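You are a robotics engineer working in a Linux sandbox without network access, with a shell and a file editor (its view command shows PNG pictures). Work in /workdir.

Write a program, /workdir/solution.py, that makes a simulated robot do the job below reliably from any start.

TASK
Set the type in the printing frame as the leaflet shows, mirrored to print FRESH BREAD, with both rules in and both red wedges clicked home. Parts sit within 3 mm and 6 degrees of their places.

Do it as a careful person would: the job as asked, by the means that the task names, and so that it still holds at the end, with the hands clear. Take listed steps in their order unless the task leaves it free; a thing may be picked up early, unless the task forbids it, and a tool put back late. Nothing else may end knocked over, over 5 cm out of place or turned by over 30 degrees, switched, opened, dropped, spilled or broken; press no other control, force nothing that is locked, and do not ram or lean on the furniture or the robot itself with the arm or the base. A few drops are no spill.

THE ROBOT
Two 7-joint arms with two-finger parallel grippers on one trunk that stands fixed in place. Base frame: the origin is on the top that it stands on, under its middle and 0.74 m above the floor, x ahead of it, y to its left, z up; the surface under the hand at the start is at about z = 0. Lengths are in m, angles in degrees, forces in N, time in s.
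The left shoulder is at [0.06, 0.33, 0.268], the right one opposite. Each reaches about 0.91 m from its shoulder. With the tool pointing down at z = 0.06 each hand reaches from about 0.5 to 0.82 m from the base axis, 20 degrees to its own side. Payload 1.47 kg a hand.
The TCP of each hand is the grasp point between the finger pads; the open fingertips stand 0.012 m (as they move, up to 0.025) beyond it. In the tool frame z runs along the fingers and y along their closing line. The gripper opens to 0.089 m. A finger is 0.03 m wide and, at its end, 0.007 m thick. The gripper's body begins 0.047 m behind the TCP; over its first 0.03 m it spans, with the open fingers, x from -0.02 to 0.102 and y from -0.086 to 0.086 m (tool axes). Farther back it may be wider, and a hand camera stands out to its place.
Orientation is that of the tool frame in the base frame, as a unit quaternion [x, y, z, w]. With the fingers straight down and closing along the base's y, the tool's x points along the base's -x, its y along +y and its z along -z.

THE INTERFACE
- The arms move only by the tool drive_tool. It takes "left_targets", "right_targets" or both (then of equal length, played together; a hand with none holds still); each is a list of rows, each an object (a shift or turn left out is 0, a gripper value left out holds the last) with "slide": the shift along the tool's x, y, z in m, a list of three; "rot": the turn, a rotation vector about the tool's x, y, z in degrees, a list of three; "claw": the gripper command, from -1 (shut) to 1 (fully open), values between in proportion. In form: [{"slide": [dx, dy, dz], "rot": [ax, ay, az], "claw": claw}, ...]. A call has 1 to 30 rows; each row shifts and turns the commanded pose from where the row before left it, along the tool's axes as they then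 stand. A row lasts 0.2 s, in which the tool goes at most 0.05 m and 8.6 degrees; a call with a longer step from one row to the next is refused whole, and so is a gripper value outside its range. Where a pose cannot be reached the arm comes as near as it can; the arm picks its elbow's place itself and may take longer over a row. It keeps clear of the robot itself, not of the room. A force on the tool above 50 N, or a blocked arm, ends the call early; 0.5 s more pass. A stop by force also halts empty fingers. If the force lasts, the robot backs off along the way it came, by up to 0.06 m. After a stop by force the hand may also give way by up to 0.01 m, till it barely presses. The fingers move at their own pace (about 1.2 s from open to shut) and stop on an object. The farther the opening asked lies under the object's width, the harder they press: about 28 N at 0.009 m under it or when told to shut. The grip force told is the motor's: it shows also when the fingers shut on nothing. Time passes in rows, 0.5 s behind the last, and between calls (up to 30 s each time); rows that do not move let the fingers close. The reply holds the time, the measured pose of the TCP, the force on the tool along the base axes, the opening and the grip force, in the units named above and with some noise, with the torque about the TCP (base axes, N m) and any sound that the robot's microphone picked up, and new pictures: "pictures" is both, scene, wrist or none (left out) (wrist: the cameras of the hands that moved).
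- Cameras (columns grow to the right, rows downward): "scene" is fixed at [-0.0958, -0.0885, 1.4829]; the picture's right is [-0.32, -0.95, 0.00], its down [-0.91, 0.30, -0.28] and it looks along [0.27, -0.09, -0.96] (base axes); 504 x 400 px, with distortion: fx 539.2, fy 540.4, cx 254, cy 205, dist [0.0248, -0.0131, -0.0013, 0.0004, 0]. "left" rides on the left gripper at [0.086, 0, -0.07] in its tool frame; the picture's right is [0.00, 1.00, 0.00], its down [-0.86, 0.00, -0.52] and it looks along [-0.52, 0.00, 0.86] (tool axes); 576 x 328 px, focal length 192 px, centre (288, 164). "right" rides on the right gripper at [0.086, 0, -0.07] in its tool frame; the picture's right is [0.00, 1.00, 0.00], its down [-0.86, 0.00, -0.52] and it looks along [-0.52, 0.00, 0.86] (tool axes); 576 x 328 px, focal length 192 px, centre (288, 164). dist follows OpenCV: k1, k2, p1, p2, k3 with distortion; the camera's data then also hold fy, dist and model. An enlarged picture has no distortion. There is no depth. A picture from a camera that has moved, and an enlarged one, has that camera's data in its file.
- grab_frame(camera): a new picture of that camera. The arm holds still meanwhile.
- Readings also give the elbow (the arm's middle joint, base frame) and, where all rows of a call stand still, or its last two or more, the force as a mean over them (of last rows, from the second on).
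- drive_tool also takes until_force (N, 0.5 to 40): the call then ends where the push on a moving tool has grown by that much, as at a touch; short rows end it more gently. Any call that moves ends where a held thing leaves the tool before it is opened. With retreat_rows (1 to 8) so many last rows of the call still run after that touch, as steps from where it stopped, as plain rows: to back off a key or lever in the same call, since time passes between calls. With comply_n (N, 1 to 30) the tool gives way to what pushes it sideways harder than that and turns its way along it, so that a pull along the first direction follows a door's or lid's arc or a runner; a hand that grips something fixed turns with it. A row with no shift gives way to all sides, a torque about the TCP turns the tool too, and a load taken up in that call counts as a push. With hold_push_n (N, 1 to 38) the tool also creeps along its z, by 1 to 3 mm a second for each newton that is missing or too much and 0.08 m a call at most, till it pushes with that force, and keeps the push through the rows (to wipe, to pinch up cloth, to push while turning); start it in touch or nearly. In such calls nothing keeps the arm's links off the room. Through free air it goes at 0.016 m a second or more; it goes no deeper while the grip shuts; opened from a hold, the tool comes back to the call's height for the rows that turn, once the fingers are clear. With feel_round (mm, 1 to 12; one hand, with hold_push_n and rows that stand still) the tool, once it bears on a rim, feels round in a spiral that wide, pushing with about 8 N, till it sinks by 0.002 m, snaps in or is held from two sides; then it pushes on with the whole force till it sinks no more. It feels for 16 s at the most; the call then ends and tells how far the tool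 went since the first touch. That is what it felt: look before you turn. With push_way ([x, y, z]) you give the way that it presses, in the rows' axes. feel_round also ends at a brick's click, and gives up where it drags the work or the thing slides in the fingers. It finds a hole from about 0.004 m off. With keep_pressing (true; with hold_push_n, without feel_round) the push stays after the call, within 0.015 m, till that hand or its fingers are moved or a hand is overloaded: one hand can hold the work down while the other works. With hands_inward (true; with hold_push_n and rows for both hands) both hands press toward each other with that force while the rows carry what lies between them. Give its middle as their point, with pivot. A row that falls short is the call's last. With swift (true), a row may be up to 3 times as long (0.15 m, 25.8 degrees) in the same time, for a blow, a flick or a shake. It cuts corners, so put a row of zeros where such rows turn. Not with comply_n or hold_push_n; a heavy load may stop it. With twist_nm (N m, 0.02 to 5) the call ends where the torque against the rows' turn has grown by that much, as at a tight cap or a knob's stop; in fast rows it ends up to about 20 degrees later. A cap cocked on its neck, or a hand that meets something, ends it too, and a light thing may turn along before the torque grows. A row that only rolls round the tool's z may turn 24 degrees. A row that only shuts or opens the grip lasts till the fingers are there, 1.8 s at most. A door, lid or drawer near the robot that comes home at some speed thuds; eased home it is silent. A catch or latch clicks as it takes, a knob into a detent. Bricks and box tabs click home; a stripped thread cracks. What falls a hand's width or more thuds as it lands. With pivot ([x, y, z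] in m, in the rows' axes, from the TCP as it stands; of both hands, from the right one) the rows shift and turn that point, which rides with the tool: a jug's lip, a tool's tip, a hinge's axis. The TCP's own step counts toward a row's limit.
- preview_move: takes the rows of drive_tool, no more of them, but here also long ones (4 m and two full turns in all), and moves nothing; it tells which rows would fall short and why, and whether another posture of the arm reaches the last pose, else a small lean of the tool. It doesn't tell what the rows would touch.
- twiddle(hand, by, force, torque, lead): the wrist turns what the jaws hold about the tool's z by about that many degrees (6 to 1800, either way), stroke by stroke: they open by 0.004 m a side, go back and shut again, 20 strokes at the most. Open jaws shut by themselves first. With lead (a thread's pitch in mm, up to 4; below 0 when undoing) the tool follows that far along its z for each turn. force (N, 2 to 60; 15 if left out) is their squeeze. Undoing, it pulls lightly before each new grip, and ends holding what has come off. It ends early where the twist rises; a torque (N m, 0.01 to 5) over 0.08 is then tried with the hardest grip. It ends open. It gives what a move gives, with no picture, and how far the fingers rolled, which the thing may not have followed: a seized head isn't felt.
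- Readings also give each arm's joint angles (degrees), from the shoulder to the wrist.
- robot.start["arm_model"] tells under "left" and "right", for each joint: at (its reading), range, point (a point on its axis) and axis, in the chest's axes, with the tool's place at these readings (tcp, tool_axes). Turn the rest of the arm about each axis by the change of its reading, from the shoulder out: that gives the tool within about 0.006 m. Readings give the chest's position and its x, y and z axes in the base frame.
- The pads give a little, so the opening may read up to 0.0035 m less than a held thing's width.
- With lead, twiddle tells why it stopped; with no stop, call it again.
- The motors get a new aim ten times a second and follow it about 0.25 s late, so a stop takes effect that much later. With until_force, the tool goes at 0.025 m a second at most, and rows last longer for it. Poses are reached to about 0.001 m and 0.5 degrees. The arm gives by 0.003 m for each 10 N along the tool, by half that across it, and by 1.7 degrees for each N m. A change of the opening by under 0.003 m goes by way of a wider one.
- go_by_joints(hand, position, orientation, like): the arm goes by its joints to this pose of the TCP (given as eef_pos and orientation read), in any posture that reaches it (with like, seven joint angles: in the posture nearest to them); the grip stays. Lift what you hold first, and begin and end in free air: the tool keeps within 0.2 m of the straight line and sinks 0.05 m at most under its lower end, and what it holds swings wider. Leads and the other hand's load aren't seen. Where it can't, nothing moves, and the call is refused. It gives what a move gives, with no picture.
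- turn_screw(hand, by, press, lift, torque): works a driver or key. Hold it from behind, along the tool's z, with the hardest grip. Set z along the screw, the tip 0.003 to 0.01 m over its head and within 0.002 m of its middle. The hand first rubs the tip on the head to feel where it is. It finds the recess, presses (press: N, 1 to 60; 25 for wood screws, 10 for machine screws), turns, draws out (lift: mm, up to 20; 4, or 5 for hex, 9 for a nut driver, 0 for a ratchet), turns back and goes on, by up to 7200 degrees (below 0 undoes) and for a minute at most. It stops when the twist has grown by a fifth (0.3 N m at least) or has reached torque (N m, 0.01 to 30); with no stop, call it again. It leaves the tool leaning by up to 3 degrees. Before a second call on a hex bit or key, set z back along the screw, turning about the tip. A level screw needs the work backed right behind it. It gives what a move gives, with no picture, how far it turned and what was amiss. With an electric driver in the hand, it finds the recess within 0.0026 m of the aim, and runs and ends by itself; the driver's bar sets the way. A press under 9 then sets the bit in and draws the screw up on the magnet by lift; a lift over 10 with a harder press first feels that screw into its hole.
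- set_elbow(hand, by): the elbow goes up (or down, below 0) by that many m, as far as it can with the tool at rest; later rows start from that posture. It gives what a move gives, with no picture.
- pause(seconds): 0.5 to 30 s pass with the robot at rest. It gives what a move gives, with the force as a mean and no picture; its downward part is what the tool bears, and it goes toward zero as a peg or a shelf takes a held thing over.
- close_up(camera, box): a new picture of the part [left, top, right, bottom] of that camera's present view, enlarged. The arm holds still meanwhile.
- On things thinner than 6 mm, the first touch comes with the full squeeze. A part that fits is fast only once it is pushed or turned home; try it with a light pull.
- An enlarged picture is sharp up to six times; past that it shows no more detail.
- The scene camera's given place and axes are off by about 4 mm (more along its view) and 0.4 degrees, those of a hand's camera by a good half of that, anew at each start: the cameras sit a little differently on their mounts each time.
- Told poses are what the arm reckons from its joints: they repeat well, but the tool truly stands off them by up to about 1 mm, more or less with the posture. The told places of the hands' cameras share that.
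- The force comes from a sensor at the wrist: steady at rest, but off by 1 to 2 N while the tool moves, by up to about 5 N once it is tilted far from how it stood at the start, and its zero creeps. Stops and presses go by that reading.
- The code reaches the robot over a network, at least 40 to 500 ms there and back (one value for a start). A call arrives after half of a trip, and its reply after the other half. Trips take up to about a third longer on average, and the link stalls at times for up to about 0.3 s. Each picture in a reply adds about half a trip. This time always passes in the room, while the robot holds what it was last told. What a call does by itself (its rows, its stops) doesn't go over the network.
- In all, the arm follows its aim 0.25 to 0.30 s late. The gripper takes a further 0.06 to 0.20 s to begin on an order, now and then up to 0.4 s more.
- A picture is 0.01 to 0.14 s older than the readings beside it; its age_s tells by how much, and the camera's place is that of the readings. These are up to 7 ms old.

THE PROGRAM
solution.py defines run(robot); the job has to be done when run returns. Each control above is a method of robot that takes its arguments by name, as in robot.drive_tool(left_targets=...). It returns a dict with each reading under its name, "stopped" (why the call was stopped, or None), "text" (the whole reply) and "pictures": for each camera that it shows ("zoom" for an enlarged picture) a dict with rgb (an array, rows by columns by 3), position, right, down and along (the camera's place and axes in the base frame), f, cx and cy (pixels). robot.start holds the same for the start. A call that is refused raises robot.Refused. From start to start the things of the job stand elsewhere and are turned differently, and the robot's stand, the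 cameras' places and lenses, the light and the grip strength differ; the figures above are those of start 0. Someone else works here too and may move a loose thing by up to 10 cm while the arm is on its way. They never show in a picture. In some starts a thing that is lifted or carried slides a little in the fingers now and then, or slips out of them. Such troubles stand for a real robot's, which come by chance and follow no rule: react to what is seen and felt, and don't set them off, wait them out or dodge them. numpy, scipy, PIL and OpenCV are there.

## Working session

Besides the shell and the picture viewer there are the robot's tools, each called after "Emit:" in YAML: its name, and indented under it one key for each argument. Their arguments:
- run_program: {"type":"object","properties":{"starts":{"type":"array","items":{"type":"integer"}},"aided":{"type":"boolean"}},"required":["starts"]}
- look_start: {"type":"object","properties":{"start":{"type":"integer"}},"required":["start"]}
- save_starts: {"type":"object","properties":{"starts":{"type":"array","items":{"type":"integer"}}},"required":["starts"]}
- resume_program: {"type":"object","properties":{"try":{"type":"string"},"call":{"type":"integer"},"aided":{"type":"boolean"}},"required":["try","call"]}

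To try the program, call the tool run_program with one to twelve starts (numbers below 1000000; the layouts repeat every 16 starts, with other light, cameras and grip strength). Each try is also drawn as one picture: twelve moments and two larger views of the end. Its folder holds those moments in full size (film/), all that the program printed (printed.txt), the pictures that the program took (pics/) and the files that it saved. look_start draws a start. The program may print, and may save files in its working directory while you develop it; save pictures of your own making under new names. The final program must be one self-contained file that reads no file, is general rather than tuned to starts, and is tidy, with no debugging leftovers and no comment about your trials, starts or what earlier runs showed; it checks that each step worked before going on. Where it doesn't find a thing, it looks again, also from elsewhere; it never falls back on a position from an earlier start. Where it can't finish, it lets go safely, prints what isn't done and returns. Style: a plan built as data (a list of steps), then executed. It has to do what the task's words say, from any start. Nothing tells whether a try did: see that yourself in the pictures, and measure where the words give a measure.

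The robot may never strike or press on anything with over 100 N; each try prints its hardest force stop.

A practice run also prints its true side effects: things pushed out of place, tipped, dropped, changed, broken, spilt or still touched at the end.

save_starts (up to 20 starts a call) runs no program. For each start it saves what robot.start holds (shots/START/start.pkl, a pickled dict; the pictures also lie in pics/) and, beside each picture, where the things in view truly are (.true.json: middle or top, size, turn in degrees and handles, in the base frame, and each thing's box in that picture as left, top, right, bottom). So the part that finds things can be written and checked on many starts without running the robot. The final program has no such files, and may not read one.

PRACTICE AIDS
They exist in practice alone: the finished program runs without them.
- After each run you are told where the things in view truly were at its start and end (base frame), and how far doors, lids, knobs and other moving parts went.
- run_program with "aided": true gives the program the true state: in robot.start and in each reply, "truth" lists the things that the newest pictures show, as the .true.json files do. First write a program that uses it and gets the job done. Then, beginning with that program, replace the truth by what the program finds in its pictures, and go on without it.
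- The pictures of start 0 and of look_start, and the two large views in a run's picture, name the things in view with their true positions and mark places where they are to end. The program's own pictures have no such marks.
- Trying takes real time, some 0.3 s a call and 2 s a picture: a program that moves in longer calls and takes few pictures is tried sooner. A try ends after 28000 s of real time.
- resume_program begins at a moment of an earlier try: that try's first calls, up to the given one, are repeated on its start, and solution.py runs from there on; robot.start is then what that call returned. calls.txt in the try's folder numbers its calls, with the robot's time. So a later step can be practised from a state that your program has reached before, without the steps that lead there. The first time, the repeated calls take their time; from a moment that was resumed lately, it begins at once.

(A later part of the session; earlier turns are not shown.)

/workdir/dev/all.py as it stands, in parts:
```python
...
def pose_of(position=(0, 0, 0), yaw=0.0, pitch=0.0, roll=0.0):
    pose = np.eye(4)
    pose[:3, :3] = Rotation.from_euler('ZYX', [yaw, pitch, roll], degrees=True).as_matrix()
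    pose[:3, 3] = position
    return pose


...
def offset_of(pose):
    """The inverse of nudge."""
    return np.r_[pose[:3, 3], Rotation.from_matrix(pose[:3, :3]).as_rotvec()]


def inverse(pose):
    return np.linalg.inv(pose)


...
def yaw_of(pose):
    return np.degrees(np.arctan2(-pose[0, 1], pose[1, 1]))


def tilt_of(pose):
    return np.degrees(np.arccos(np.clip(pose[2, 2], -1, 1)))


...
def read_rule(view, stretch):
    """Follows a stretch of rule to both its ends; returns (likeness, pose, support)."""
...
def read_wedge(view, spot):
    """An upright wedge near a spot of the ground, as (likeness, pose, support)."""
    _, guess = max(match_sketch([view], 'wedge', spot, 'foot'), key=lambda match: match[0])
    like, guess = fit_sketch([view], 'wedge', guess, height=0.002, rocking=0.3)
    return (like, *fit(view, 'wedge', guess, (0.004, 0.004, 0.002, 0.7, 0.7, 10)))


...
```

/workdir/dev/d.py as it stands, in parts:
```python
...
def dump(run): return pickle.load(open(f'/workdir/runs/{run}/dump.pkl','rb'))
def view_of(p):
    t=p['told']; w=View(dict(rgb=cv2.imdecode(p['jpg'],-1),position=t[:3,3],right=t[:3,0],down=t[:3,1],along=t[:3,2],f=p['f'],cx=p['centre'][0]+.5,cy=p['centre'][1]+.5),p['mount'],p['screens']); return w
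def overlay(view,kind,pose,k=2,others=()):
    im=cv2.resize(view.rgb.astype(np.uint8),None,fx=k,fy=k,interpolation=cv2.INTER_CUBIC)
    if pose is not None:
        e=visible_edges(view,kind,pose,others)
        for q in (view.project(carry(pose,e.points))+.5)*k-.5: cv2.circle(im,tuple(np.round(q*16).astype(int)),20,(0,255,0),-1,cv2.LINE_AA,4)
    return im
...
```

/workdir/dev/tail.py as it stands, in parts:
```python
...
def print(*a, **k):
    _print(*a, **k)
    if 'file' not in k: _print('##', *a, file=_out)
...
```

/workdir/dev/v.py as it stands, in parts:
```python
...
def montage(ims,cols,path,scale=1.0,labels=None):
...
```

```bash
cd /workdir/dev; python3 d.py 025_start163 306,307,519,520,521,522,523,542,1423 3 0.45; cut -c1-250 ../runs/025_start163/log.txt | grep -v "identify.*None" | sed -n 480,560p; cat ../runs/025_start163/printed.txt | tail -5
```

```text
    drive 1 {} <0.4369 0.0604 0.0386 y-179.7 t173.0> F [-0.1, 2.4, 0.9] w 0.0242  ['stops so far: 1, the hardest at 58 N']
    drive 6 {} <0.4367 0.0606 0.0840 y-179.7 t173.0> F [-0.1, 2.4, 1.3] w 0.0242  ['stops so far: 1, the hardest at 58 N']
> find_parts ([0.44 0.06 0.  ]) t=3917 cpu=606 sw [14, 20]
    drive 2 {} <0.4540 0.0593 0.1485 y179.9 t179.9> F [-0.4, 2.2, 0.8] w 0.0242  ['stops so far: 1, the hardest at 58 N']
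    drive 1 {} <0.4539 0.0591 0.1485 y179.9 t179.9> F [-0.2, 2.2, 0.8] w 0.0889  ['stops so far: 1, the hardest at 58 N']
  < identify (left, type, [0.41 0.21 0.  ]) -> Part(rule <0.4386 0.2051 0.0046 y172.2 t3.2>)
  < identify (left, type, [0.44 0.06 0.  ]) -> Part(rule <0.4403 0.0597 0.0012 y0.2 t0.3>)
> examine (type, [ 0.32 -0.03  0.  ]) t=3920 cpu=607 sw [15, 20]
> pick (Move(0.2 left Hold(kind='rule', face='foot', turn=180, pitch=0, slant=0, depth=0.007, slide=0.0) <0.4386 0.2051 0.0046 y-7.8 t0.0> <0.3797 0.1935 0.0080 y-90.1 t0.0>)) t=3920 cpu=607 sw [15, 20]
    drive 1 {} <0.4539 0.0592 0.1483 y179.9 t179.9> F [-0.2, 2.5, 0.8] w 0.023  ['stops so far: 1, the hardest at 58 N']
    drive 5 {} <0.4382 0.2051 0.0870 y172.5 t179.6> F [0.0, 2.8, 1.0] w 0.023  ['stops so far: 1, the hardest at 58 N']
    drive 4 {} <0.4445 0.1992 0.0678 y177.0 t170.6> F [-0.1, 2.7, 1.2] w 0.023  ['stops so far: 1, the hardest at 58 N']
    drive 6 {'until_force': 6} <0.4429 0.1993 0.0502 y177.0 t170.6> F [0.1, 2.6, 1.1] w 0.023  ['stops so far: 1, the hardest at 58 N']
    drive 1 {} <0.4433 0.1994 0.0506 y177.0 t170.7> F [0.1, 2.7, 1.4] w 0.0121  ['stops so far: 1, the hardest at 58 N']
    drive 3 {} <0.4424 0.1998 0.0857 y177.1 t170.8> F [0.0, 2.8, 0.4] w 0.0121  ['stops so far: 1, the hardest at 58 N']
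> insert (left, the rule in the far slot) t=3937 cpu=607 sw [8, 20]
    drive 15 {} <0.3798 0.1938 0.0847 y89.8 t179.8> F [0.0, 2.3, 0.6] w 0.0121  ['stops so far: 1, the hardest at 58 N']
    fit sight_load rule pic 1434 [-0.64 -1.14  0.16] [ 0.72 -0.21 -0.1 ] sup 0.82
    fit sight_frame frame pic 1435 [-0.4  -0.38 -0.01] [-0.06 -0.03  0.03] sup 0.88
    drive 3 {} <0.3814 0.1927 0.0730 y89.8 t178.9> F [-0.1, 2.4, 0.7] w 0.0121  ['stops so far: 1, the hardest at 58 N']
    drive 4 {'until_force': 6} <0.3800 0.1936 0.0592 y90.4 t179.4> F [0.1, 2.9, 0.7] w 0.0121  ['stops so far: 1, the hardest at 58 N']
    drive 1 {} <0.3799 0.1937 0.0592 y89.9 t179.4> F [-0.1, 2.6, 0.8] w 0.0121  ['stops so far: 1, the hardest at 58 N']
    drive 1 {} <0.3812 0.1926 0.0598 y89.9 t179.4> F [-0.6, 2.6, 0.7] w 0.0121  ['stops so far: 1, the hardest at 58 N']
    drive 1 {} <0.3812 0.1937 0.0587 y89.9 t179.4> F [-0.2, 2.7, 0.8] w 0.0121  ['stops so far: 1, the hardest at 58 N']
    drive 1 {} <0.3811 0.1936 0.0586 y89.9 t179.4> F [-0.3, 2.6, 0.6] w 0.0121  ['stops so far: 1, the hardest at 58 N']
    settle [-0.39 -0.17  0.14] [0.13 0.18 0.12] 4.1s
    drive 10 {'until_force': 4} <0.3810 0.1935 0.0551 y89.9 t179.4> F [-0.6, 2.4, 1.3] w 0.0121 row 6 (left hand): TOUCH ['stops so far: 1, the hardest at 58 N']
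    drive 3 {'hold_push_n': 8, 'feel_round': 2.5} <0.3805 0.1929 0.0459 y90.3 t179.4> F [-0.3, 2.9, 1.5] w 0.0121 row 3 (left hand): it sank and bears again, or is held from two sides ['the left tool went since the first touch: [-0.0005, -0.0003, -0.
    drive 7 {'until_force': 4} <0.3807 0.1928 0.0459 y90.3 t179.4> F [-0.2, 2.7, 1.5] w 0.0121 row 3 (left hand): TOUCH ['stops so far: 1, the hardest at 58 N']
    drive 1 {} <0.3807 0.1928 0.0459 y90.3 t179.4> F [-0.1, 2.6, 1.2] w 0.0187  ['stops so far: 1, the hardest at 58 N']
    drive 6 {} <0.3806 0.1930 0.0909 y90.3 t179.4> F [-0.3, 2.0, 1.4] w 0.0187  ['stops so far: 1, the hardest at 58 N']
  < insert  -> Part(rule <0.3792 0.1934 0.0091 y-89.8 t0.3>)
    fit sight_frame frame pic 1436 [-0.19 -0.24  0.35] [-0.02 -0.02  0.04] sup 0.74
    fit shows_seated rule pic 1437 [0.74 0.46 1.07] [-0.54 -0.27 -0.05] sup 1.00
  < sits_well (left, the rule in the far slot) -> True
> set_part (the rule in the near slot) t=3960 cpu=608 sw [9, 20]
> find_parts (None) t=3960 cpu=608 sw [9, 20]
> pick (Move(0.2 left Hold(kind='rule', face='foot', turn=180, pitch=0, slant=0, depth=0.007, slide=0.0) <0.4403 0.0597 0.0012 y0.2 t0.0> <0.2396 0.1937 0.0080 y-90.1 t0.0>)) t=3960 cpu=608 sw [9, 20]
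    drive 1 {} <0.3805 0.1930 0.0908 y90.3 t179.4> F [-0.2, 2.3, 1.3] w 0.0226  ['stops so far: 1, the hardest at 58 N']
    drive 12 {} <0.4408 0.0596 0.0836 y-179.8 t179.8> F [0.0, 2.6, 1.2] w 0.0226  ['stops so far: 1, the hardest at 58 N']
    drive 4 {} <0.4391 0.0590 0.0546 y-179.8 t179.6> F [-0.4, 2.7, 1.0] w 0.0226  ['stops so far: 1, the hardest at 58 N']
    drive 6 {'until_force': 6} <0.4387 0.0599 0.0377 y-179.8 t179.8> F [-0.2, 2.6, 1.4] w 0.0226  ['stops so far: 1, the hardest at 58 N']
    drive 1 {} <0.4387 0.0598 0.0379 y-179.8 t179.8> F [-0.2, 2.6, 1.6] w 0.0121  ['stops so far: 1, the hardest at 58 N']
    drive 4 {} <0.4391 0.0595 0.0856 y-179.7 t179.8> F [-0.9, 2.0, 0.5] w 0.0121  ['stops so far: 1, the hardest at 58 N']
> insert (left, the rule in the near slot) t=3974 cpu=608 sw [13, 20]
    drive 16 {} <0.2394 0.1947 0.0849 y89.8 t179.7> F [-0.2, 2.7, 0.7] w 0.0121  ['stops so far: 1, the hardest at 58 N']
    fit sight_load rule pic 1439 [ 1.91 -0.31 -2.04] [ 0.08 -0.35 -0.07] sup 0.96
    fit sight_frame frame pic 1440 [-0.57  0.29  0.76] [ 0.04 -0.05  0.07] sup 0.87
    drive 2 {} <0.2411 0.1961 0.0758 y89.9 t179.5> F [-0.1, 2.4, 0.9] w 0.0121  ['stops so far: 1, the hardest at 58 N']
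    drive 4 {'until_force': 6} <0.2400 0.1957 0.0624 y89.8 t179.5> F [-0.3, 2.3, 0.9] w 0.0121  ['stops so far: 1, the hardest at 58 N']
    settle [ 0.23  0.2  -0.64] [ 0.04 -0.18  0.21] 0.0s
    drive 10 {'until_force': 4} <0.2399 0.1960 0.0505 y90.0 t179.5> F [-0.1, 2.4, 1.2] w 0.0121  ['stops so far: 1, the hardest at 58 N']
    drive 7 {'until_force': 4} <0.2408 0.1954 0.0481 y90.0 t179.5> F [-0.7, 2.9, 1.9] w 0.0121 row 5 (left hand): TOUCH ['stops so far: 1, the hardest at 58 N']
    drive 1 {} <0.2396 0.1960 0.0482 y90.0 t179.5> F [-0.3, 2.5, 1.5] w 0.0187  ['stops so far: 1, the hardest at 58 N']
    drive 6 {} <0.2391 0.1960 0.0932 y90.0 t179.5> F [-0.4, 2.6, 0.9] w 0.0191  ['stops so far: 1, the hardest at 58 N']
  < insert  -> Part(rule <0.2402 0.1937 0.0091 y-90.1 t0.3>)
    fit sight_frame frame pic 1441 [-0.73  0.35  0.7 ] [ 0.04 -0.05  0.05] sup 0.88
    fit shows_seated rule pic 1442 [-0.9 -0.7  0.6] [ 0.93 -0.35  0.05] sup 1.00
  < sits_well (left, the rule in the near slot) -> True
> proofread () t=3991 cpu=609 sw [5, 20]
    drive 20 {} <0.2658 0.6255 0.3188 y-125.2 t165.2> F [0.0, 2.4, 0.9] w 0.0187  ['stops so far: 1, the hardest at 58 N']
    drive 33 {} <0.3107 0.2129 0.1494 y-90.2 t179.7> F [0.0, -0.2, -0.9] w 0.0889  ['stops so far: 1, the hardest at 58 N']
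    fit sight_frame frame pic 1443 [ 0.11 -0.06  0.17] [ 0.01 -0.02  0.02] sup 0.94
    fit shows_seated F pic 1444 [ 0.9   0.04 -0.52] [0.33 0.25 0.12] sup 1.00
    fit shows_seated R pic 1444 [ 0.57  0.04 -0.36] [ 0.18 -0.2  -0.22] sup 0.92
    fit shows_seated E pic 1444 [ 0.93 -0.44 -0.53] [ 0.12  0.05 -0.02] sup 0.88
    fit shows_seated S pic 1444 [ 0.73  0.   -0.83] [0.01 1.25 0.02] sup 0.93
    fit shows_seated H pic 1444 [ 0.83  0.32 -1.14] [ 0.32  0.41 -0.41] sup 0.75
    fit shows_seated B pic 1444 [ 0.47 -0.28 -0.49] [-0.29  0.22 -0.1 ] sup 1.00
    fit shows_seated R pic 1444 [ 0.87 -0.21 -0.45] [ 0.02 -0.33  0.06] sup 0.92
    fit shows_seated E pic 1444 [ 1.3  -0.35 -0.37] [ 0.08 -0.3  -0.  ] sup 1.00
    fit shows_seated A pic 1444 [ 0.78 -0.44 -0.77] [-0.59  1.15 -0.32] sup 0.93
    fit shows_seated D pic 1444 [ 0.42 -0.11 -0.39] [-0.09  0.38  0.08] sup 0.68
    fit shows_seated wedge pic 1444 [ 0.33  0.15 -0.05] [-0.21  0.    0.2 ] sup 1.00
    fit shows_seated wedge pic 1444 [0.58 0.05 0.03] [-0.12  0.26 -0.31] sup 1.00
    fit shows_seated rule pic 1444 [-0.22  0.54 -2.12] [-0.32  0.22 -0.17] sup 1.00
    fit shows_seated rule pic 1444 [ 0.26 -0.55 -1.88] [ 0.27 -0.06  0.11] sup 0.94
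    drive 33 {} <0.2680 -0.6253 0.3188 y125.0 t165.2> F [-0.3, 0.1, -0.7] w 0.0889  ['stops so far: 1, the hardest at 58 N']
## FRESH BREAD is set and locked.
Trouble with the rule in the far slot: the rule is no longer where it was.
Trouble with the rule in the far slot: the rule is no longer where it was.
Trouble with the rule in the far slot: the rule is no longer where it was.
Trouble with the rule in the far slot: the rule sits too deep in the fingers.
FRESH BREAD is set and locked.
```

View /tmp/a.png

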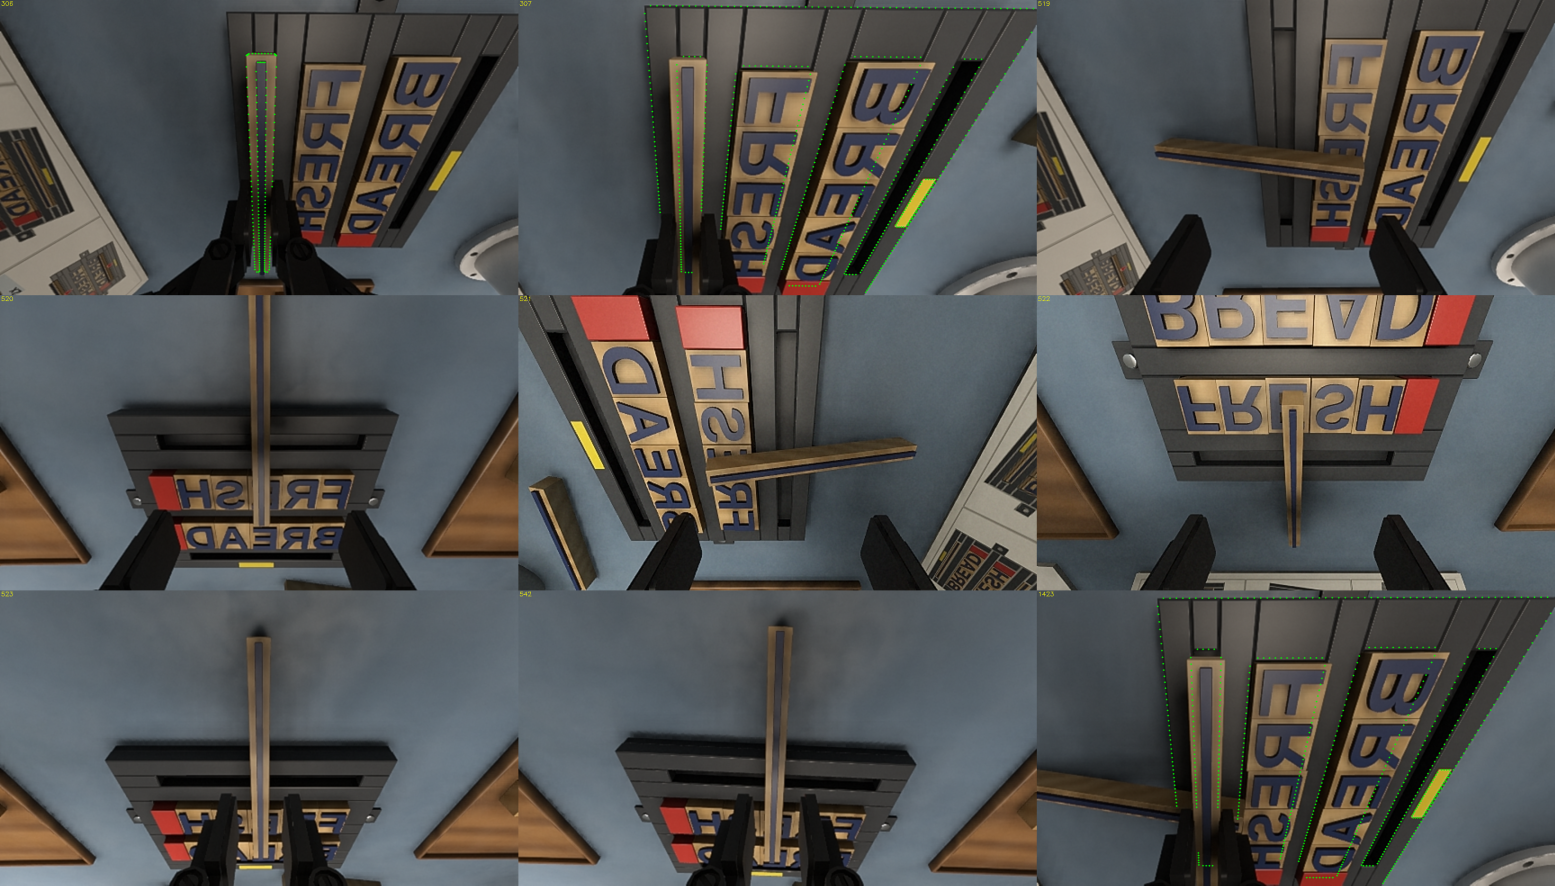

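```bash
cd /workdir/dev; cat drop.py; echo ------; cat res.py; echo -----; cat t35.py; cat ed.py build.sh; ls
```

```text
# ---- harness: lets the load fall at random moments of a carry
import random
_RND = random.Random(None)
_DROPPED = {}
_go = Job.go
def _go2(self, arm, tool, tries=12):
    if arm.load and sum(_DROPPED.values()) < MAXDROPS and _DROPPED.get(arm.load.kind, 0) < PERKIND.get(arm.load.kind, 1) and _RND.random() < CHANCE.get(arm.load.kind, 0.6):
        poses = self.route(arm, tool, tries=tries)
        if poses:
            _DROPPED[arm.load.kind] = _DROPPED.get(arm.load.kind, 0) + 1
            n = max(1, int(round(len(poses) * _RND.uniform(0.3, 1.0))))
            rows = rows_along([arm.tool, *poses[:n]], 0.048)
            rows[max(0, len(rows) - 2)]['claw'] = float(2 * (arm.opening + 0.008) / WIDEST - 1)
            arm.drive(rows); arm.drive([{}] * 2); arm.open_to(0)
            _p('DROP', arm.load.kind, _fmt(arm.tool), 'frame-local', carry(inverse(self.table.frame), arm.tool[:3, 3]) * 1000)
            self.check_load(arm)
    return _go(self, arm, tool, tries)
Job.go = _go2
MAXDROPS, PERKIND, CHANCE = 12, {'wedge': 2, 'rule': 2, 'R': 1}, {'wedge': 0.8, 'rule': 0.8}
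------

# ---- harness: goes on from the end state of an earlier try
def run(robot):
    robot.start = pickle.load(open('/workdir/shots/%d/start.pkl' % START, 'rb'))
    job = Job(robot, places_in_order())
    reply = robot.pause(seconds=0.5)
    D = pickle.load(open('/workdir/runs/%s/dump.pkl' % RUN, 'rb'))
    T = job.table
    T.frame, T.leaflet = D['frame'], D['leaflet']
    T.loose = [Part(k, p) for k, p in D['loose']]
    T.set = {Place(k, po, x): Part(k, p) for k, po, x, p in D['set']}
    for p in D['pics']:
        t = p['told']
        if p['who'][0] == 'scan':
            T.views.append(View(dict(rgb=cv2.imdecode(p['jpg'], -1), position=t[:3, 3], right=t[:3, 0], down=t[:3, 1], along=t[:3, 2], f=p['f'], cx=p['centre'][0] + .5, cy=p['centre'][1] + .5), p['mount'], p['screens']))
    mounts = []
    for p in D['pics']:
        if not np.allclose(p['mount'], np.eye(4)) and not any(np.allclose(p['mount'], m) for m in mounts): mounts.append(p['mount'])
    for a in job.arms:
        a.note(reply)
        line = [l for l in open('/workdir/runs/%s/log.txt' % RUN) if 'mount' in l][job.arms.index(a)]
        first = np.array(line.split('[')[1].split(']')[0].split(), float) / 1000
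        a.mount = min(mounts, key=lambda m: np.linalg.norm(m[:3, 3] - first))
    try:
        for place in [p for p in job.places if p not in T.set][:COUNT]:
            job.set_part(place)
        job.clear_hands()
    except Exception:
        _p(traceback.format_exc()); raise
    finally:
        pickle.dump(dict(pics=_PICS, fits=_LOG['fits'], frame=T.frame, leaflet=T.leaflet, loose=[(p.kind, p.pose) for p in T.loose], set=[(k.kind, k.pocket, k.x, p.pose) for k, p in T.set.items()]), open('dump.pkl', 'wb'))
-----
from d import *
import glob,time
for f in sorted(glob.glob('/workdir/runs/0[12][0-9]_*/dump.pkl')):
    run=f.split('/')[3]
    if run<'016': continue
    D=dump(run)
    for x in D['fits']:
        if x[0]=='fallen':
            t=time.time(); s,p=read_fallen([view_of(D['pics'][n]) for n in x[2]],x[1],x[3])
            print(run,x[1],x[2],face_of(x[4]),'%.3f'%x[5],'->',face_of(p),'%.3f'%s,footing(x[1],p)[:3,3]*1000,'t%.1f'%tilt_of(footing(x[1],p)),'%.1fs'%(time.time()-t))
def sub(f,a,b):
    s=open(f).read(); assert s.count(a)==1,(f,a,s.count(a)); open(f,'w').write(s.replace(a,b))
def between(f,a,b,new):
    s=open(f).read(); i=s.index(a); j=s.index(b,i) if b else len(s); open(f,'w').write(s[:i]+new+s[j:])
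cd /workdir/dev; cat p[0-9]_*.py > all.py; cat all.py tail.py > ../solution.py; python3 -c "import all"
all.py
base.py
build.sh
d.py
drop.py
e1.py
e2.py
e3.py
e4.py
e40.py
e41.py
e5.py
e6.py
e7.py
e8.py
e9.py
ed.py
ed1.py
ed2.py
fallen.py
g1.py
mkglyph.py
old1
old2
old3
old4
p0_head.py
p1_glyphs.py
p2_geom.py
p3_vision.py
p4_arm.py
p5_table.py
p6_job.py
p7_plan.py
res.py
t1.py
t10.py
t11.py
t12.py
t13.py
t14.py
t15.py
t2.py
t20.py
t21.py
t22.py
t23.py
t24.py
t25.py
t26.py
t27.py
t28.py
t29.py
t3.py
t30.py
t31.py
t32.py
t33.py
t34.py
t35.py
t36.py
t37.py
t38.py
t39.py
t4.py
t40.py
t41.py
t42.py
t43.py
t44.py
t45.py
t5.py
t6.py
t7.py
t8.py
t9.py
tail.py
v.py
```

```bash
cd /workdir/dev; cat > t50.py <<'E'
from d import *
D=dump('025_start163')
# poses known before each hover
known={523:(0.4045,0.1937,0.0196,0.4,12.1),542:(0.3998,0.1919,0.0167,2.6,9.5),574:(0.4023,0.1936,0.0175,0.4,13.0),595:(0.3998,0.1917,0.0163,2.5,9.9),630:(0.4026,0.1939,0.0174,0.4,12.9),649:(0.3999,0.1920,0.0168,2.5,10.0),845:(0.4048,0.1957,0.0190,-0.7,13.1),1052:(0.4049,0.1945,0.0198,0.3,12.0),1077:(0.3999,0.1919,0.0166,2.7,9.6),1316:(0.4050,0.1953,0.0193,-0.6,12.6),1341:(0.3999,0.1915,0.0166,2.7,9.7)}
ims=[]
for n,(x,y,z,yaw,t) in known.items():
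    w=view_of(D['pics'][n]); g=pose_of((x,y,z),yaw,t)
    like,p,s=read_rule(w,g)
    print(n,'%.2f %.2f'%(like,s),p[:3,3]*1000,'%.1f %.1f'%(yaw_of(p),tilt_of(p)), offset_of(inverse(g)@p)*np.r_[1000,1000,1000,57.3,57.3,57.3])
    ims.append(overlay(w,'rule',p))
v.montage(ims[:6],3,'/tmp/a.png',0.45,list(known)[:6])
E
python3 t50.py; for s in 161 171; do cut -c1-230 ../runs/025_start$s/log.txt | grep -v "identify.*None" | grep -B7 -A12 "^## Trouble"; echo =======; done
```

```text
523 0.87 0.65 [401.94 194.13  20.37] 0.4 13.1 [-2.66  0.45  0.21  0.08  0.96  0.06]
542 0.84 0.98 [401.86 194.19  20.53] 0.5 13.4 [ 1.5   2.2   4.13  0.13  3.94 -2.12]
574 0.85 0.65 [401.23 194.2   19.77] 0.4 13.4 [-1.55  0.61  1.97  0.13  0.37  0.05]
595 0.84 0.97 [401.95 194.19  20.26] 0.5 13.4 [ 1.54  2.39  4.29  0.12  3.51 -2.  ]
630 0.87 0.98 [401.76 194.3   19.78] 0.5 13.5 [-1.34  0.4   2.13 -0.02  0.59  0.06]
649 0.83 0.98 [401.91 194.23  20.17] 0.5 13.3 [ 1.49  2.14  3.68 -0.    3.35 -2.01]
845 0.87 0.98 [401.36 194.75  19.53] 0.1 14.1 [-3.46 -0.99 -0.26  1.    0.98  1.12]
1052 0.87 0.76 [400.84 194.88  19.28] 0.5 13.5 [-3.86  0.4  -1.35  0.1   1.53  0.2 ]
1077 0.82 0.97 [401.32 194.63  19.66] 0.6 13.5 [ 1.02  2.66  3.28  0.12  3.9  -2.12]
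1316 0.87 0.97 [401.5  194.53  19.65] 0.2 13.8 [-3.48 -0.81 -0.42  0.71  1.21  1.03]
1341 0.84 0.98 [401.75 194.12  20.47] 0.5 13.3 [ 1.29  2.53  4.15  0.43  3.59 -2.2 ]
  < sits_well (right, the B in the near row) -> True
> set_part (the R in the near row) t=371 cpu=33 sw [19, 62]
> find_parts (None) t=377 cpu=33 sw [19, 9]
    unreachable left [54.96  0.36  0.32  0.26] -> [-64.93   0.66   0.04  43.09   0.    -0.     0.  ]
> pick (Move(0.9 left Hold(kind='R', face='foot', turn=180, pitch=0, slant=0, depth=0.007, slide=0.0) <0.3394 -0.2662 0.0025 y-21.8 t0.0> <0.2334 0.1103 0.0080 y-90.0 t0.0>)) t=377 cpu=33 sw [19, 9]
    unreachable left [54.98  0.36  0.32  0.24] -> [-64.93   0.66   0.08  43.09   0.    -0.     0.  ]
    drive 49 {} <0.3528 -0.2534 0.3178 y160.0 t179.9> F [0.2, -0.2, 0.2] w 0.0468  ['left hand out of reach, approached as far as the arm can: row 13 (row 13: the arm is stretched; short by 0.018 m and 2.0 degrees)']
## Trouble with the R in the near row: the left hand was stopped on its way.
> find_parts (None) t=389 cpu=33 sw [50, 9]
> pick (Move(1.1 right Hold(kind='R', face='foot', turn=0, pitch=0, slant=0, depth=0.007, slide=0.0) <0.3394 -0.2662 0.0025 y-21.8 t0.0> <0.2334 0.1103 0.0080 y-90.0 t0.0>)) t=397 cpu=33 sw [10, 9]
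  < identify (right, type, [ 0.34 -0.27  0.  ]) -> Part(R <0.3391 -0.2661 0.0037 y-22.0 t0.2>)
    drive 7 {'until_force': 6} <0.3380 -0.2661 0.0403 y-22.3 t179.6> F [-0.3, 0.3, 0.5] w 0.0468  
> insert (right, the R in the near row) t=411 cpu=34 sw [10, 10]
    fit sight_load R pic 133 [-1.16 -0.96  0.2 ] [-0.1   1.05  0.02] sup 0.98
    fit sight_frame frame pic 134 [-0.3   0.44  0.15] [-0.22 -0.08  0.01] sup 0.90
    drive 4 {'until_force': 6} <0.2349 0.1146 0.0594 y-90.2 t178.7> F [-0.1, 0.2, 0.2] w 0.0359  
    settle [ 0.26 -0.   -0.89] [ 0.21 -0.17  0.19] 0.0s
    drive 10 {'until_force': 8} <0.2342 0.1154 0.0539 y-89.8 t179.0> F [-1.1, 0.7, 0.7] w 0.0359 row 10 (right hand): TOUCH 
    drive 3 {'hold_push_n': 8, 'feel_round': 2.5} <0.2337 0.1138 0.0447 y-90.5 t178.7> F [-0.9, -0.6, 1.9] w 0.0359 row 3 (right hand): it sank and bears again, or is held from two sides ['the right tool went since the first touch
    drive 4 {'until_force': 5} <0.2338 0.1110 0.0471 y-90.5 t178.7> F [-0.6, 0.3, 0.1] w 0.0359  
=======
    fallen wedge [134, 135, 136] 0.975 foot <0.3917 0.2933 0.0040 y69.5 t0.4> | foot 0.975 t0, foot 0.975 t0, foot 0.975 t2, foot 0.975 t2, left side 0.967 t0, left side 0.966 t2, left side 0.965 t1
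> examine (type, [ 0.23 -0.19  0.01]) t=202 cpu=32 sw [30, 8]
> examine (type, [0.59 0.47 0.  ]) t=202 cpu=32 sw [30, 8]
> examine (type, [0.52 0.47 0.  ]) t=202 cpu=32 sw [30, 8]
> set_part (the F in the far row) t=202 cpu=32 sw [30, 8]
> find_parts (None) t=202 cpu=32 sw [30, 8]
> pick (Move(0.5 right Hold(kind='F', face='foot', turn=180, pitch=0, slant=0, depth=0.007, slide=0.0) <0.3073 -0.7421 -0.0010 y-38.5 t0.0> <0.3366 -0.2693 0.0080 y-89.8 t0.0>)) t=202 cpu=32 sw [30, 8]
## Trouble with the F in the far row: the F is no longer where it was.
> find_parts ([ 0.31 -0.74 -0.  ]) t=210 cpu=32 sw [30, 18]
  < identify (right, type, [ 0.24 -0.75  0.  ]) -> Part(F <0.2331 -0.7457 -0.0013 y-39.6 t0.8>)
  < identify (right, type, [ 0.22 -0.63  0.  ]) -> Part(B <0.2173 -0.6383 0.0031 y-35.2 t0.3>)
> examine (type, [ 0.29 -0.62  0.  ]) t=214 cpu=33 sw [30, 25]
> examine (type, [ 0.23 -0.6   0.  ]) t=214 cpu=33 sw [30, 25]
> pick (Move(0.5 right Hold(kind='F', face='foot', turn=180, pitch=0, slant=0, depth=0.007, slide=0.0) <0.2331 -0.7457 -0.0013 y-39.6 t0.0> <0.3366 -0.2693 0.0080 y-89.8 t0.0>)) t=214 cpu=33 sw [30, 25]
  < identify (right, type, [ 0.23 -0.75 -0.  ]) -> Part(F <0.2337 -0.7463 0.0003 y-39.1 t0.3>)
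    drive 7 {'until_force': 6} <0.2312 -0.7445 0.0370 y140.8 t179.7> F [0.1, 0.3, 0.5] w 0.0475  
> insert (right, the F in the far row) t=225 cpu=33 sw [30, 23]
    fit sight_load F pic 142 [-0.24 -0.42  0.07] [-0.18 -0.56  0.07] sup 0.84
    fit sight_frame frame pic 143 [-0.33 -0.21  0.08] [-0.07 -0.12 -0.02] sup 0.61
    drive 4 {'until_force': 6} <0.3367 -0.2628 0.0594 y90.0 t179.7> F [0.5, 0.4, 0.1] w 0.036  
--
    fit sight_frame frame pic 189 [ 0.27  0.01 -0.06] [ 0.01 -0.03 -0.21] sup 0.89
    fit shows_seated D pic 190 [ 0.3   0.35 -0.36] [-0.1  -0.54 -0.02] sup 1.00
  < sits_well (left, the D in the near row) -> True
> set_part (the wedge in the far row) t=556 cpu=44 sw [138, 19]
    straighten left [-159.7, 63.6, 135.0, 133.9, -50.1, 87.4, 43.6] -> [-79.7, -37.8, 19.0, 137.8, 15.3, 64.0, -13.3] 4.0s None
> find_parts (None) t=567 cpu=44 sw [19, 19]
> pick (Move(0.2 right Hold(kind='wedge', face='foot', turn=0, pitch=0, slant=0, depth=0.007, slide=0.0) <0.2778 -0.5047 0.0019 y-173.1 t0.0> <0.3361 -0.1239 0.0080 y-89.8 t0.0>)) t=567 cpu=44 sw [19, 19]
## Trouble with the wedge in the far row: the wedge is no longer where it was.
> find_parts ([ 0.28 -0.5   0.  ]) t=572 cpu=44 sw [19, 24]
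  < identify (right, type, [ 0.23 -0.48  0.  ]) -> Part(P <0.2326 -0.4797 0.0038 y179.3 t0.2>)
> examine (wedge, [ 0.28 -0.5   0.  ]) t=575 cpu=46 sw [19, 22]
    fallen wedge [203, 204, 205, 206] 0.974 foot <0.2799 -0.5048 0.0037 y6.9 t1.8> | left side 0.976 t5, foot 0.975 t7, foot 0.975 t7, left side 0.974 t2, foot 0.974 t2, foot 0.974 t2, left side 0.974 t2
> pick (Move(0.2 right Hold(kind='wedge', face='foot', turn=0, pitch=0, slant=0, depth=0.007, slide=0.0) <0.2799 -0.5048 0.0037 y-173.1 t0.0> <0.3361 -0.1239 0.0080 y-89.8 t0.0>)) t=593 cpu=52 sw [19, 6]
  < identify (right, wedge, [ 0.28 -0.5   0.  ]) -> Part(wedge <0.2798 -0.5046 0.0046 y6.8 t0.1>)
    drive 7 {'until_force': 6} <0.2869 -0.5033 0.0414 y-173.0 t179.6> F [0.2, 0.6, -0.1] w 0.0469  
> insert (right, the wedge in the far row) t=610 cpu=52 sw [19, 24]
    fit sight_load wedge pic 208 [ 1.56 -0.17  0.05] [-0.06  0.62  0.25] sup 0.67
    fit sight_frame frame pic 209 [-0.11  0.4   0.61] [-0.06 -0.06  0.02] sup 0.94
    drive 4 {'until_force': 6} <0.3364 -0.1152 0.0618 y-90.5 t179.4> F [-0.4, 0.2, -0.1] w 0.036  
    settle [-0.06  0.09  0.08] [-0.24 -0.05  0.36] 0.8s
=======
```

```bash
cd /workdir/dev; cat > t51.py <<'E'
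from d import *
D=dump('025_start171')
for i,p in enumerate(D['pics']):
    if 188<i<210: print(i,p['who'],p['tool'][:3,3])
ims=[];ns=[]
for n in [191,207]:
    w=view_of(D['pics'][n]); spot=np.array([0.2778,-0.5047,0.0019])
    like,p,s=read_wedge(w,spot); print(n,like,s,p[:3,3],yaw_of(p))
    ims.append(overlay(w,'wedge',p)); ns.append(n)
v.montage(ims,2,'/tmp/a.png',0.6,ns)
E
python3 t51.py; cut -c1-200 ../runs/025_start171/log.txt | sed -n 1,75p
```

```text
189 ['look', 'sight_frame'] [ 0.28 -0.14  0.09]
190 ['look', 'sits_well'] [ 0.28 -0.14  0.09]
191 ['look', 'identify'] [ 0.28 -0.5   0.08]
192 ['scan', 'find_parts'] [ 0.29 -0.51  0.15]
193 ['look', 'identify'] [ 0.29 -0.51  0.15]
194 ['look', 'identify'] [ 0.29 -0.51  0.15]
195 ['look', 'identify'] [ 0.29 -0.51  0.15]
196 ['look', 'identify'] [ 0.29 -0.51  0.15]
197 ['look', 'identify'] [ 0.29 -0.51  0.15]
198 ['look', 'identify'] [ 0.29 -0.51  0.15]
199 ['look', 'identify'] [ 0.29 -0.51  0.15]
200 ['scan', 'find_parts'] [ 0.29 -0.51  0.15]
201 ['look', 'identify'] [ 0.29 -0.51  0.15]
202 ['look', 'identify'] [ 0.29 -0.51  0.15]
203 ['look', 'examine'] [ 0.29 -0.5   0.09]
204 ['look', 'examine'] [ 0.28 -0.49  0.09]
205 ['look', 'examine'] [ 0.27 -0.5   0.09]
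206 ['look', 'examine'] [ 0.28 -0.52  0.09]
207 ['look', 'identify'] [ 0.29 -0.5   0.09]
208 ['look', 'sight_load'] [ 0.34 -0.12  0.08]
209 ['look', 'sight_frame'] [ 0.34 -0.12  0.08]
191 0.9445229284981476 0.5 [ 0.28 -0.5   0.  ] 6.714523041613372
207 0.9446605124476564 0.5217391304347826 [ 0.28 -0.5   0.  ] 6.787822451931578
> calibrate (left) t=29 cpu=9 sw [19, 30]
   mount 4 [-1.43 -0.62 -0.68] [ 0.05 -0.03  0.01] frame <0.3097 -0.2000 0.0000 y-90.0 t0.0> res [(0.3, -0.2, 0.1), (-0.4, -0.0, -0.0), (0.2, 0.1, -0.3), (-0.1, 0.1, 0.2)] leaflet <0.5351 -0.1726 0.00
> calibrate (right) t=59 cpu=10 sw [28, 7]
    straighten left [17.8, -60.9, -44.5, 134.1, -48.1, 85.1, 42.2] -> [-79.4, -37.4, 19.1, 137.6, 15.0, 63.9, -12.4] 2.8s None
   mount 4 [-1.13  0.3  -2.52] [0.19 0.02 0.03] frame <0.3097 -0.2001 0.0000 y-89.8 t0.0> res [(-0.5, -0.2, -0.1), (0.1, 0.3, -0.1), (0.0, 0.1, 0.2), (0.4, -0.2, -0.0)] leaflet <0.5351 -0.1726 0.0000 
> find_parts () t=84 cpu=11 sw [19, 6]
  < identify (right, type, [ 0.11 -0.19  0.  ]) -> Part(H <0.1110 -0.1940 0.0001 y41.3 t0.1>)
  < identify (right, type, [ 0.13 -0.11  0.  ]) -> Part(A <0.1308 -0.1124 -0.0019 y-79.7 t0.1>)
  < identify (right, type, [ 0.29 -0.06  0.  ]) -> Part(rule <0.3441 -0.0589 0.0001 y1.4 t7.0>)
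  < identify (right, type, [0.29 0.08 0.  ]) -> Part(E <0.2917 0.0816 -0.0024 y14.2 t7.3>)
  < identify (right, type, [0.26 0.05 0.  ]) -> None
  < identify (right, type, [0.23 0.22 0.  ]) -> Part(O <0.2301 0.2201 0.0000 y-71.2 t2.2>)
  < identify (right, type, [0.35 0.11 0.  ]) -> Part(K <0.3527 0.1074 0.0005 y-69.7 t2.2>)
  < identify (right, type, [0.41 0.11 0.  ]) -> Part(D <0.4136 0.1108 -0.0017 y22.6 t5.5>)
  < identify (right, type, [0.42 0.09 0.  ]) -> None
  < identify (right, type, [ 0.32 -0.36  0.  ]) -> Part(rule <0.3400 -0.3659 -0.0002 y174.6 t4.0>)
  < identify (right, type, [ 0.44 -0.46  0.  ]) -> Part(E <0.4370 -0.4659 -0.0019 y-45.2 t6.0>)
  < identify (right, type, [ 0.32 -0.66  0.  ]) -> None
  < identify (right, type, [ 0.26 -0.65  0.  ]) -> None
  < identify (right, type, [ 0.31 -0.74  0.  ]) -> Part(F <0.3073 -0.7421 -0.0010 y-38.5 t0.2>)
  < identify (right, type, [ 0.32 -0.66  0.  ]) -> None
  < identify (right, type, [ 0.26 -0.65  0.  ]) -> None
  < identify (right, type, [ 0.13 -0.45  0.  ]) -> None
  < identify (right, type, [ 0.54 -0.45  0.  ]) -> Part(R <0.5336 -0.4549 -0.0020 y-135.3 t4.5>)
  < identify (right, type, [ 0.61 -0.62  0.  ]) -> None
  < identify (right, type, [ 0.6  -0.65  0.  ]) -> None
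  < identify (right, type, [ 0.61 -0.59  0.  ]) -> None
  < identify (right, type, [ 0.61 -0.56  0.  ]) -> None
  < identify (right, type, [0.3  0.03 0.  ]) -> None
  < identify (right, type, [ 0.3  -0.66  0.  ]) -> None
  < identify (right, type, [ 0.26 -0.65  0.  ]) -> None
  < identify (right, wedge, [ 0.28 -0.51  0.  ]) -> Part(wedge <0.2778 -0.5047 0.0019 y6.9 t0.8>)
  < identify (right, type, [ 0.22 -0.64  0.  ]) -> Part(B <0.2156 -0.6403 -0.0002 y-34.5 t4.3>)
  < identify (right, type, [ 0.23 -0.48  0.  ]) -> Part(P <0.2315 -0.4782 0.0009 y179.4 t0.3>)
  < identify (right, type, [ 0.16 -0.49  0.  ]) -> Part(R <0.1587 -0.4952 0.0002 y-99.4 t0.8>)
  < identify (right, type, [ 0.6  -0.59  0.  ]) -> None
  < identify (left, type, [0.45 0.17 0.  ]) -> Part(S <0.4464 0.1698 0.0005 y-169.9 t0.3>)
  < identify (left, wedge, [0.39 0.29 0.  ]) -> None
  < identify (left, wedge, [0.4  0.29 0.  ]) -> None
  < identify (left, type, [0.21 0.2  0.  ]) -> None
  < identify (right, type, [ 0.12 -0.45  0.  ]) -> None
  < identify (left, type, [0.23 0.22 0.  ]) -> Part(O <0.2307 0.2200 0.0002 y108.1 t1.0>)
  < identify (left, type, [0.33 0.28 0.  ]) -> None
  < identify (left, type, [0.26 0.05 0.  ]) -> None
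  < identify (left, type, [0.35 0.11 0.  ]) -> Part(K <0.3506 0.1090 -0.0025 y-69.8 t6.8>)
  < identify (left, type, [0.33 0.28 0.  ]) -> None
  < identify (left, type, [0.26 0.05 0.  ]) -> None
  < identify (left, type, [0.33 0.28 0.  ]) -> None
> examine (wedge, [0.39 0.29 0.  ]) t=180 cpu=28 sw [47, 8]
    unreachable right [-55.18   0.36   0.32   0.16] -> [ 62.18   0.7    0.13 117.82   0.     0.     0.  ]
    fallen wedge [134, 135, 136] 0.975 foot <0.3917 0.2933 0.0040 y69.5 t0.4> | foot 0.975 t0, foot 0.975 t0, foot 0.975 t2, foot 0.975 t2, left side 0.967 t0, left side 0.966 t2, left side 0.965 t1
> examine (type, [ 0.23 -0.19  0.01]) t=202 cpu=32 sw [30, 8]
> examine (type, [0.59 0.47 0.  ]) t=202 cpu=32 sw [30, 8]
> examine (type, [0.52 0.47 0.  ]) t=202 cpu=32 sw [30, 8]
> set_part (the F in the far row) t=202 cpu=32 sw [30, 8]
> find_parts (None) t=202 cpu=32 sw [30, 8]
> pick (Move(0.5 right Hold(kind='F', face='foot', turn=180, pitch=0, slant=0, depth=0.007, slide=0.0) <0.3073 -0.7421 -0.0010 y-38.5 t0.0> <0.3366 -0.2693 0.0080 y-89.8 t0.0>)) t=202 cpu=32 sw [30, 8
  < identify (right, type, [ 0.31 -0.74 -0.  ]) -> None
## Trouble with the F in the far row: the F is no longer where it was.
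> find_parts ([ 0.31 -0.74 -0.  ]) t=210 cpu=32 sw [30, 18]
  < identify (right, type, [ 0.24 -0.75  0.  ]) -> Part(F <0.2331 -0.7457 -0.0013 y-39.6 t0.8>)
  < identify (right, type, [ 0.22 -0.63  0.  ]) -> Part(B <0.2173 -0.6383 0.0031 y-35.2 t0.3>)
> examine (type, [ 0.29 -0.62  0.  ]) t=214 cpu=33 sw [30, 25]
> examine (type, [ 0.23 -0.6   0.  ]) t=214 cpu=33 sw [30, 25]
> pick (Move(0.5 right Hold(kind='F', face='foot', turn=180, pitch=0, slant=0, depth=0.007, slide=0.0) <0.2331 -0.7457 -0.0013 y-39.6 t0.0> <0.3366 -0.2693 0.0080 y-89.8 t0.0>)) t=214 cpu=33 sw [30, 2
  < identify (right, type, [ 0.23 -0.75 -0.  ]) -> Part(F <0.2337 -0.7463 0.0003 y-39.1 t0.3>)
    drive 7 {'until_force': 6} <0.2312 -0.7445 0.0370 y140.8 t179.7> F [0.1, 0.3, 0.5] w 0.0475  
> insert (right, the F in the far row) t=225 cpu=33 sw [30, 23]
    fit sight_load F pic 142 [-0.24 -0.42  0.07] [-0.18 -0.56  0.07] sup 0.84
    fit sight_frame frame pic 143 [-0.33 -0.21  0.08] [-0.07 -0.12 -0.02] sup 0.61
    drive 4 {'until_force': 6} <0.3367 -0.2628 0.0594 y90.0 t179.7> F [0.5, 0.4, 0.1] w 0.036  
    settle [ 0.11  0.04 -0.87] [-0.03  0.19  0.11] 0.0s
    drive 10 {'until_force': 8} <0.3367 -0.2632 0.0474 y90.0 t179.7> F [-0.3, 0.4, 0.2] w 0.036  
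    drive 4 {'until_force': 5} <0.3367 -0.2658 0.0471 y90.0 t179.5> F [0.4, 2.6, -0.2] w 0.036  
    drive 7 {'until_force': 4} <0.3368 -0.2657 0.0449 y90.0 t179.7> F [0.7, 0.5, 0.1] w 0.036 row 4 (right hand): TOUCH 
```

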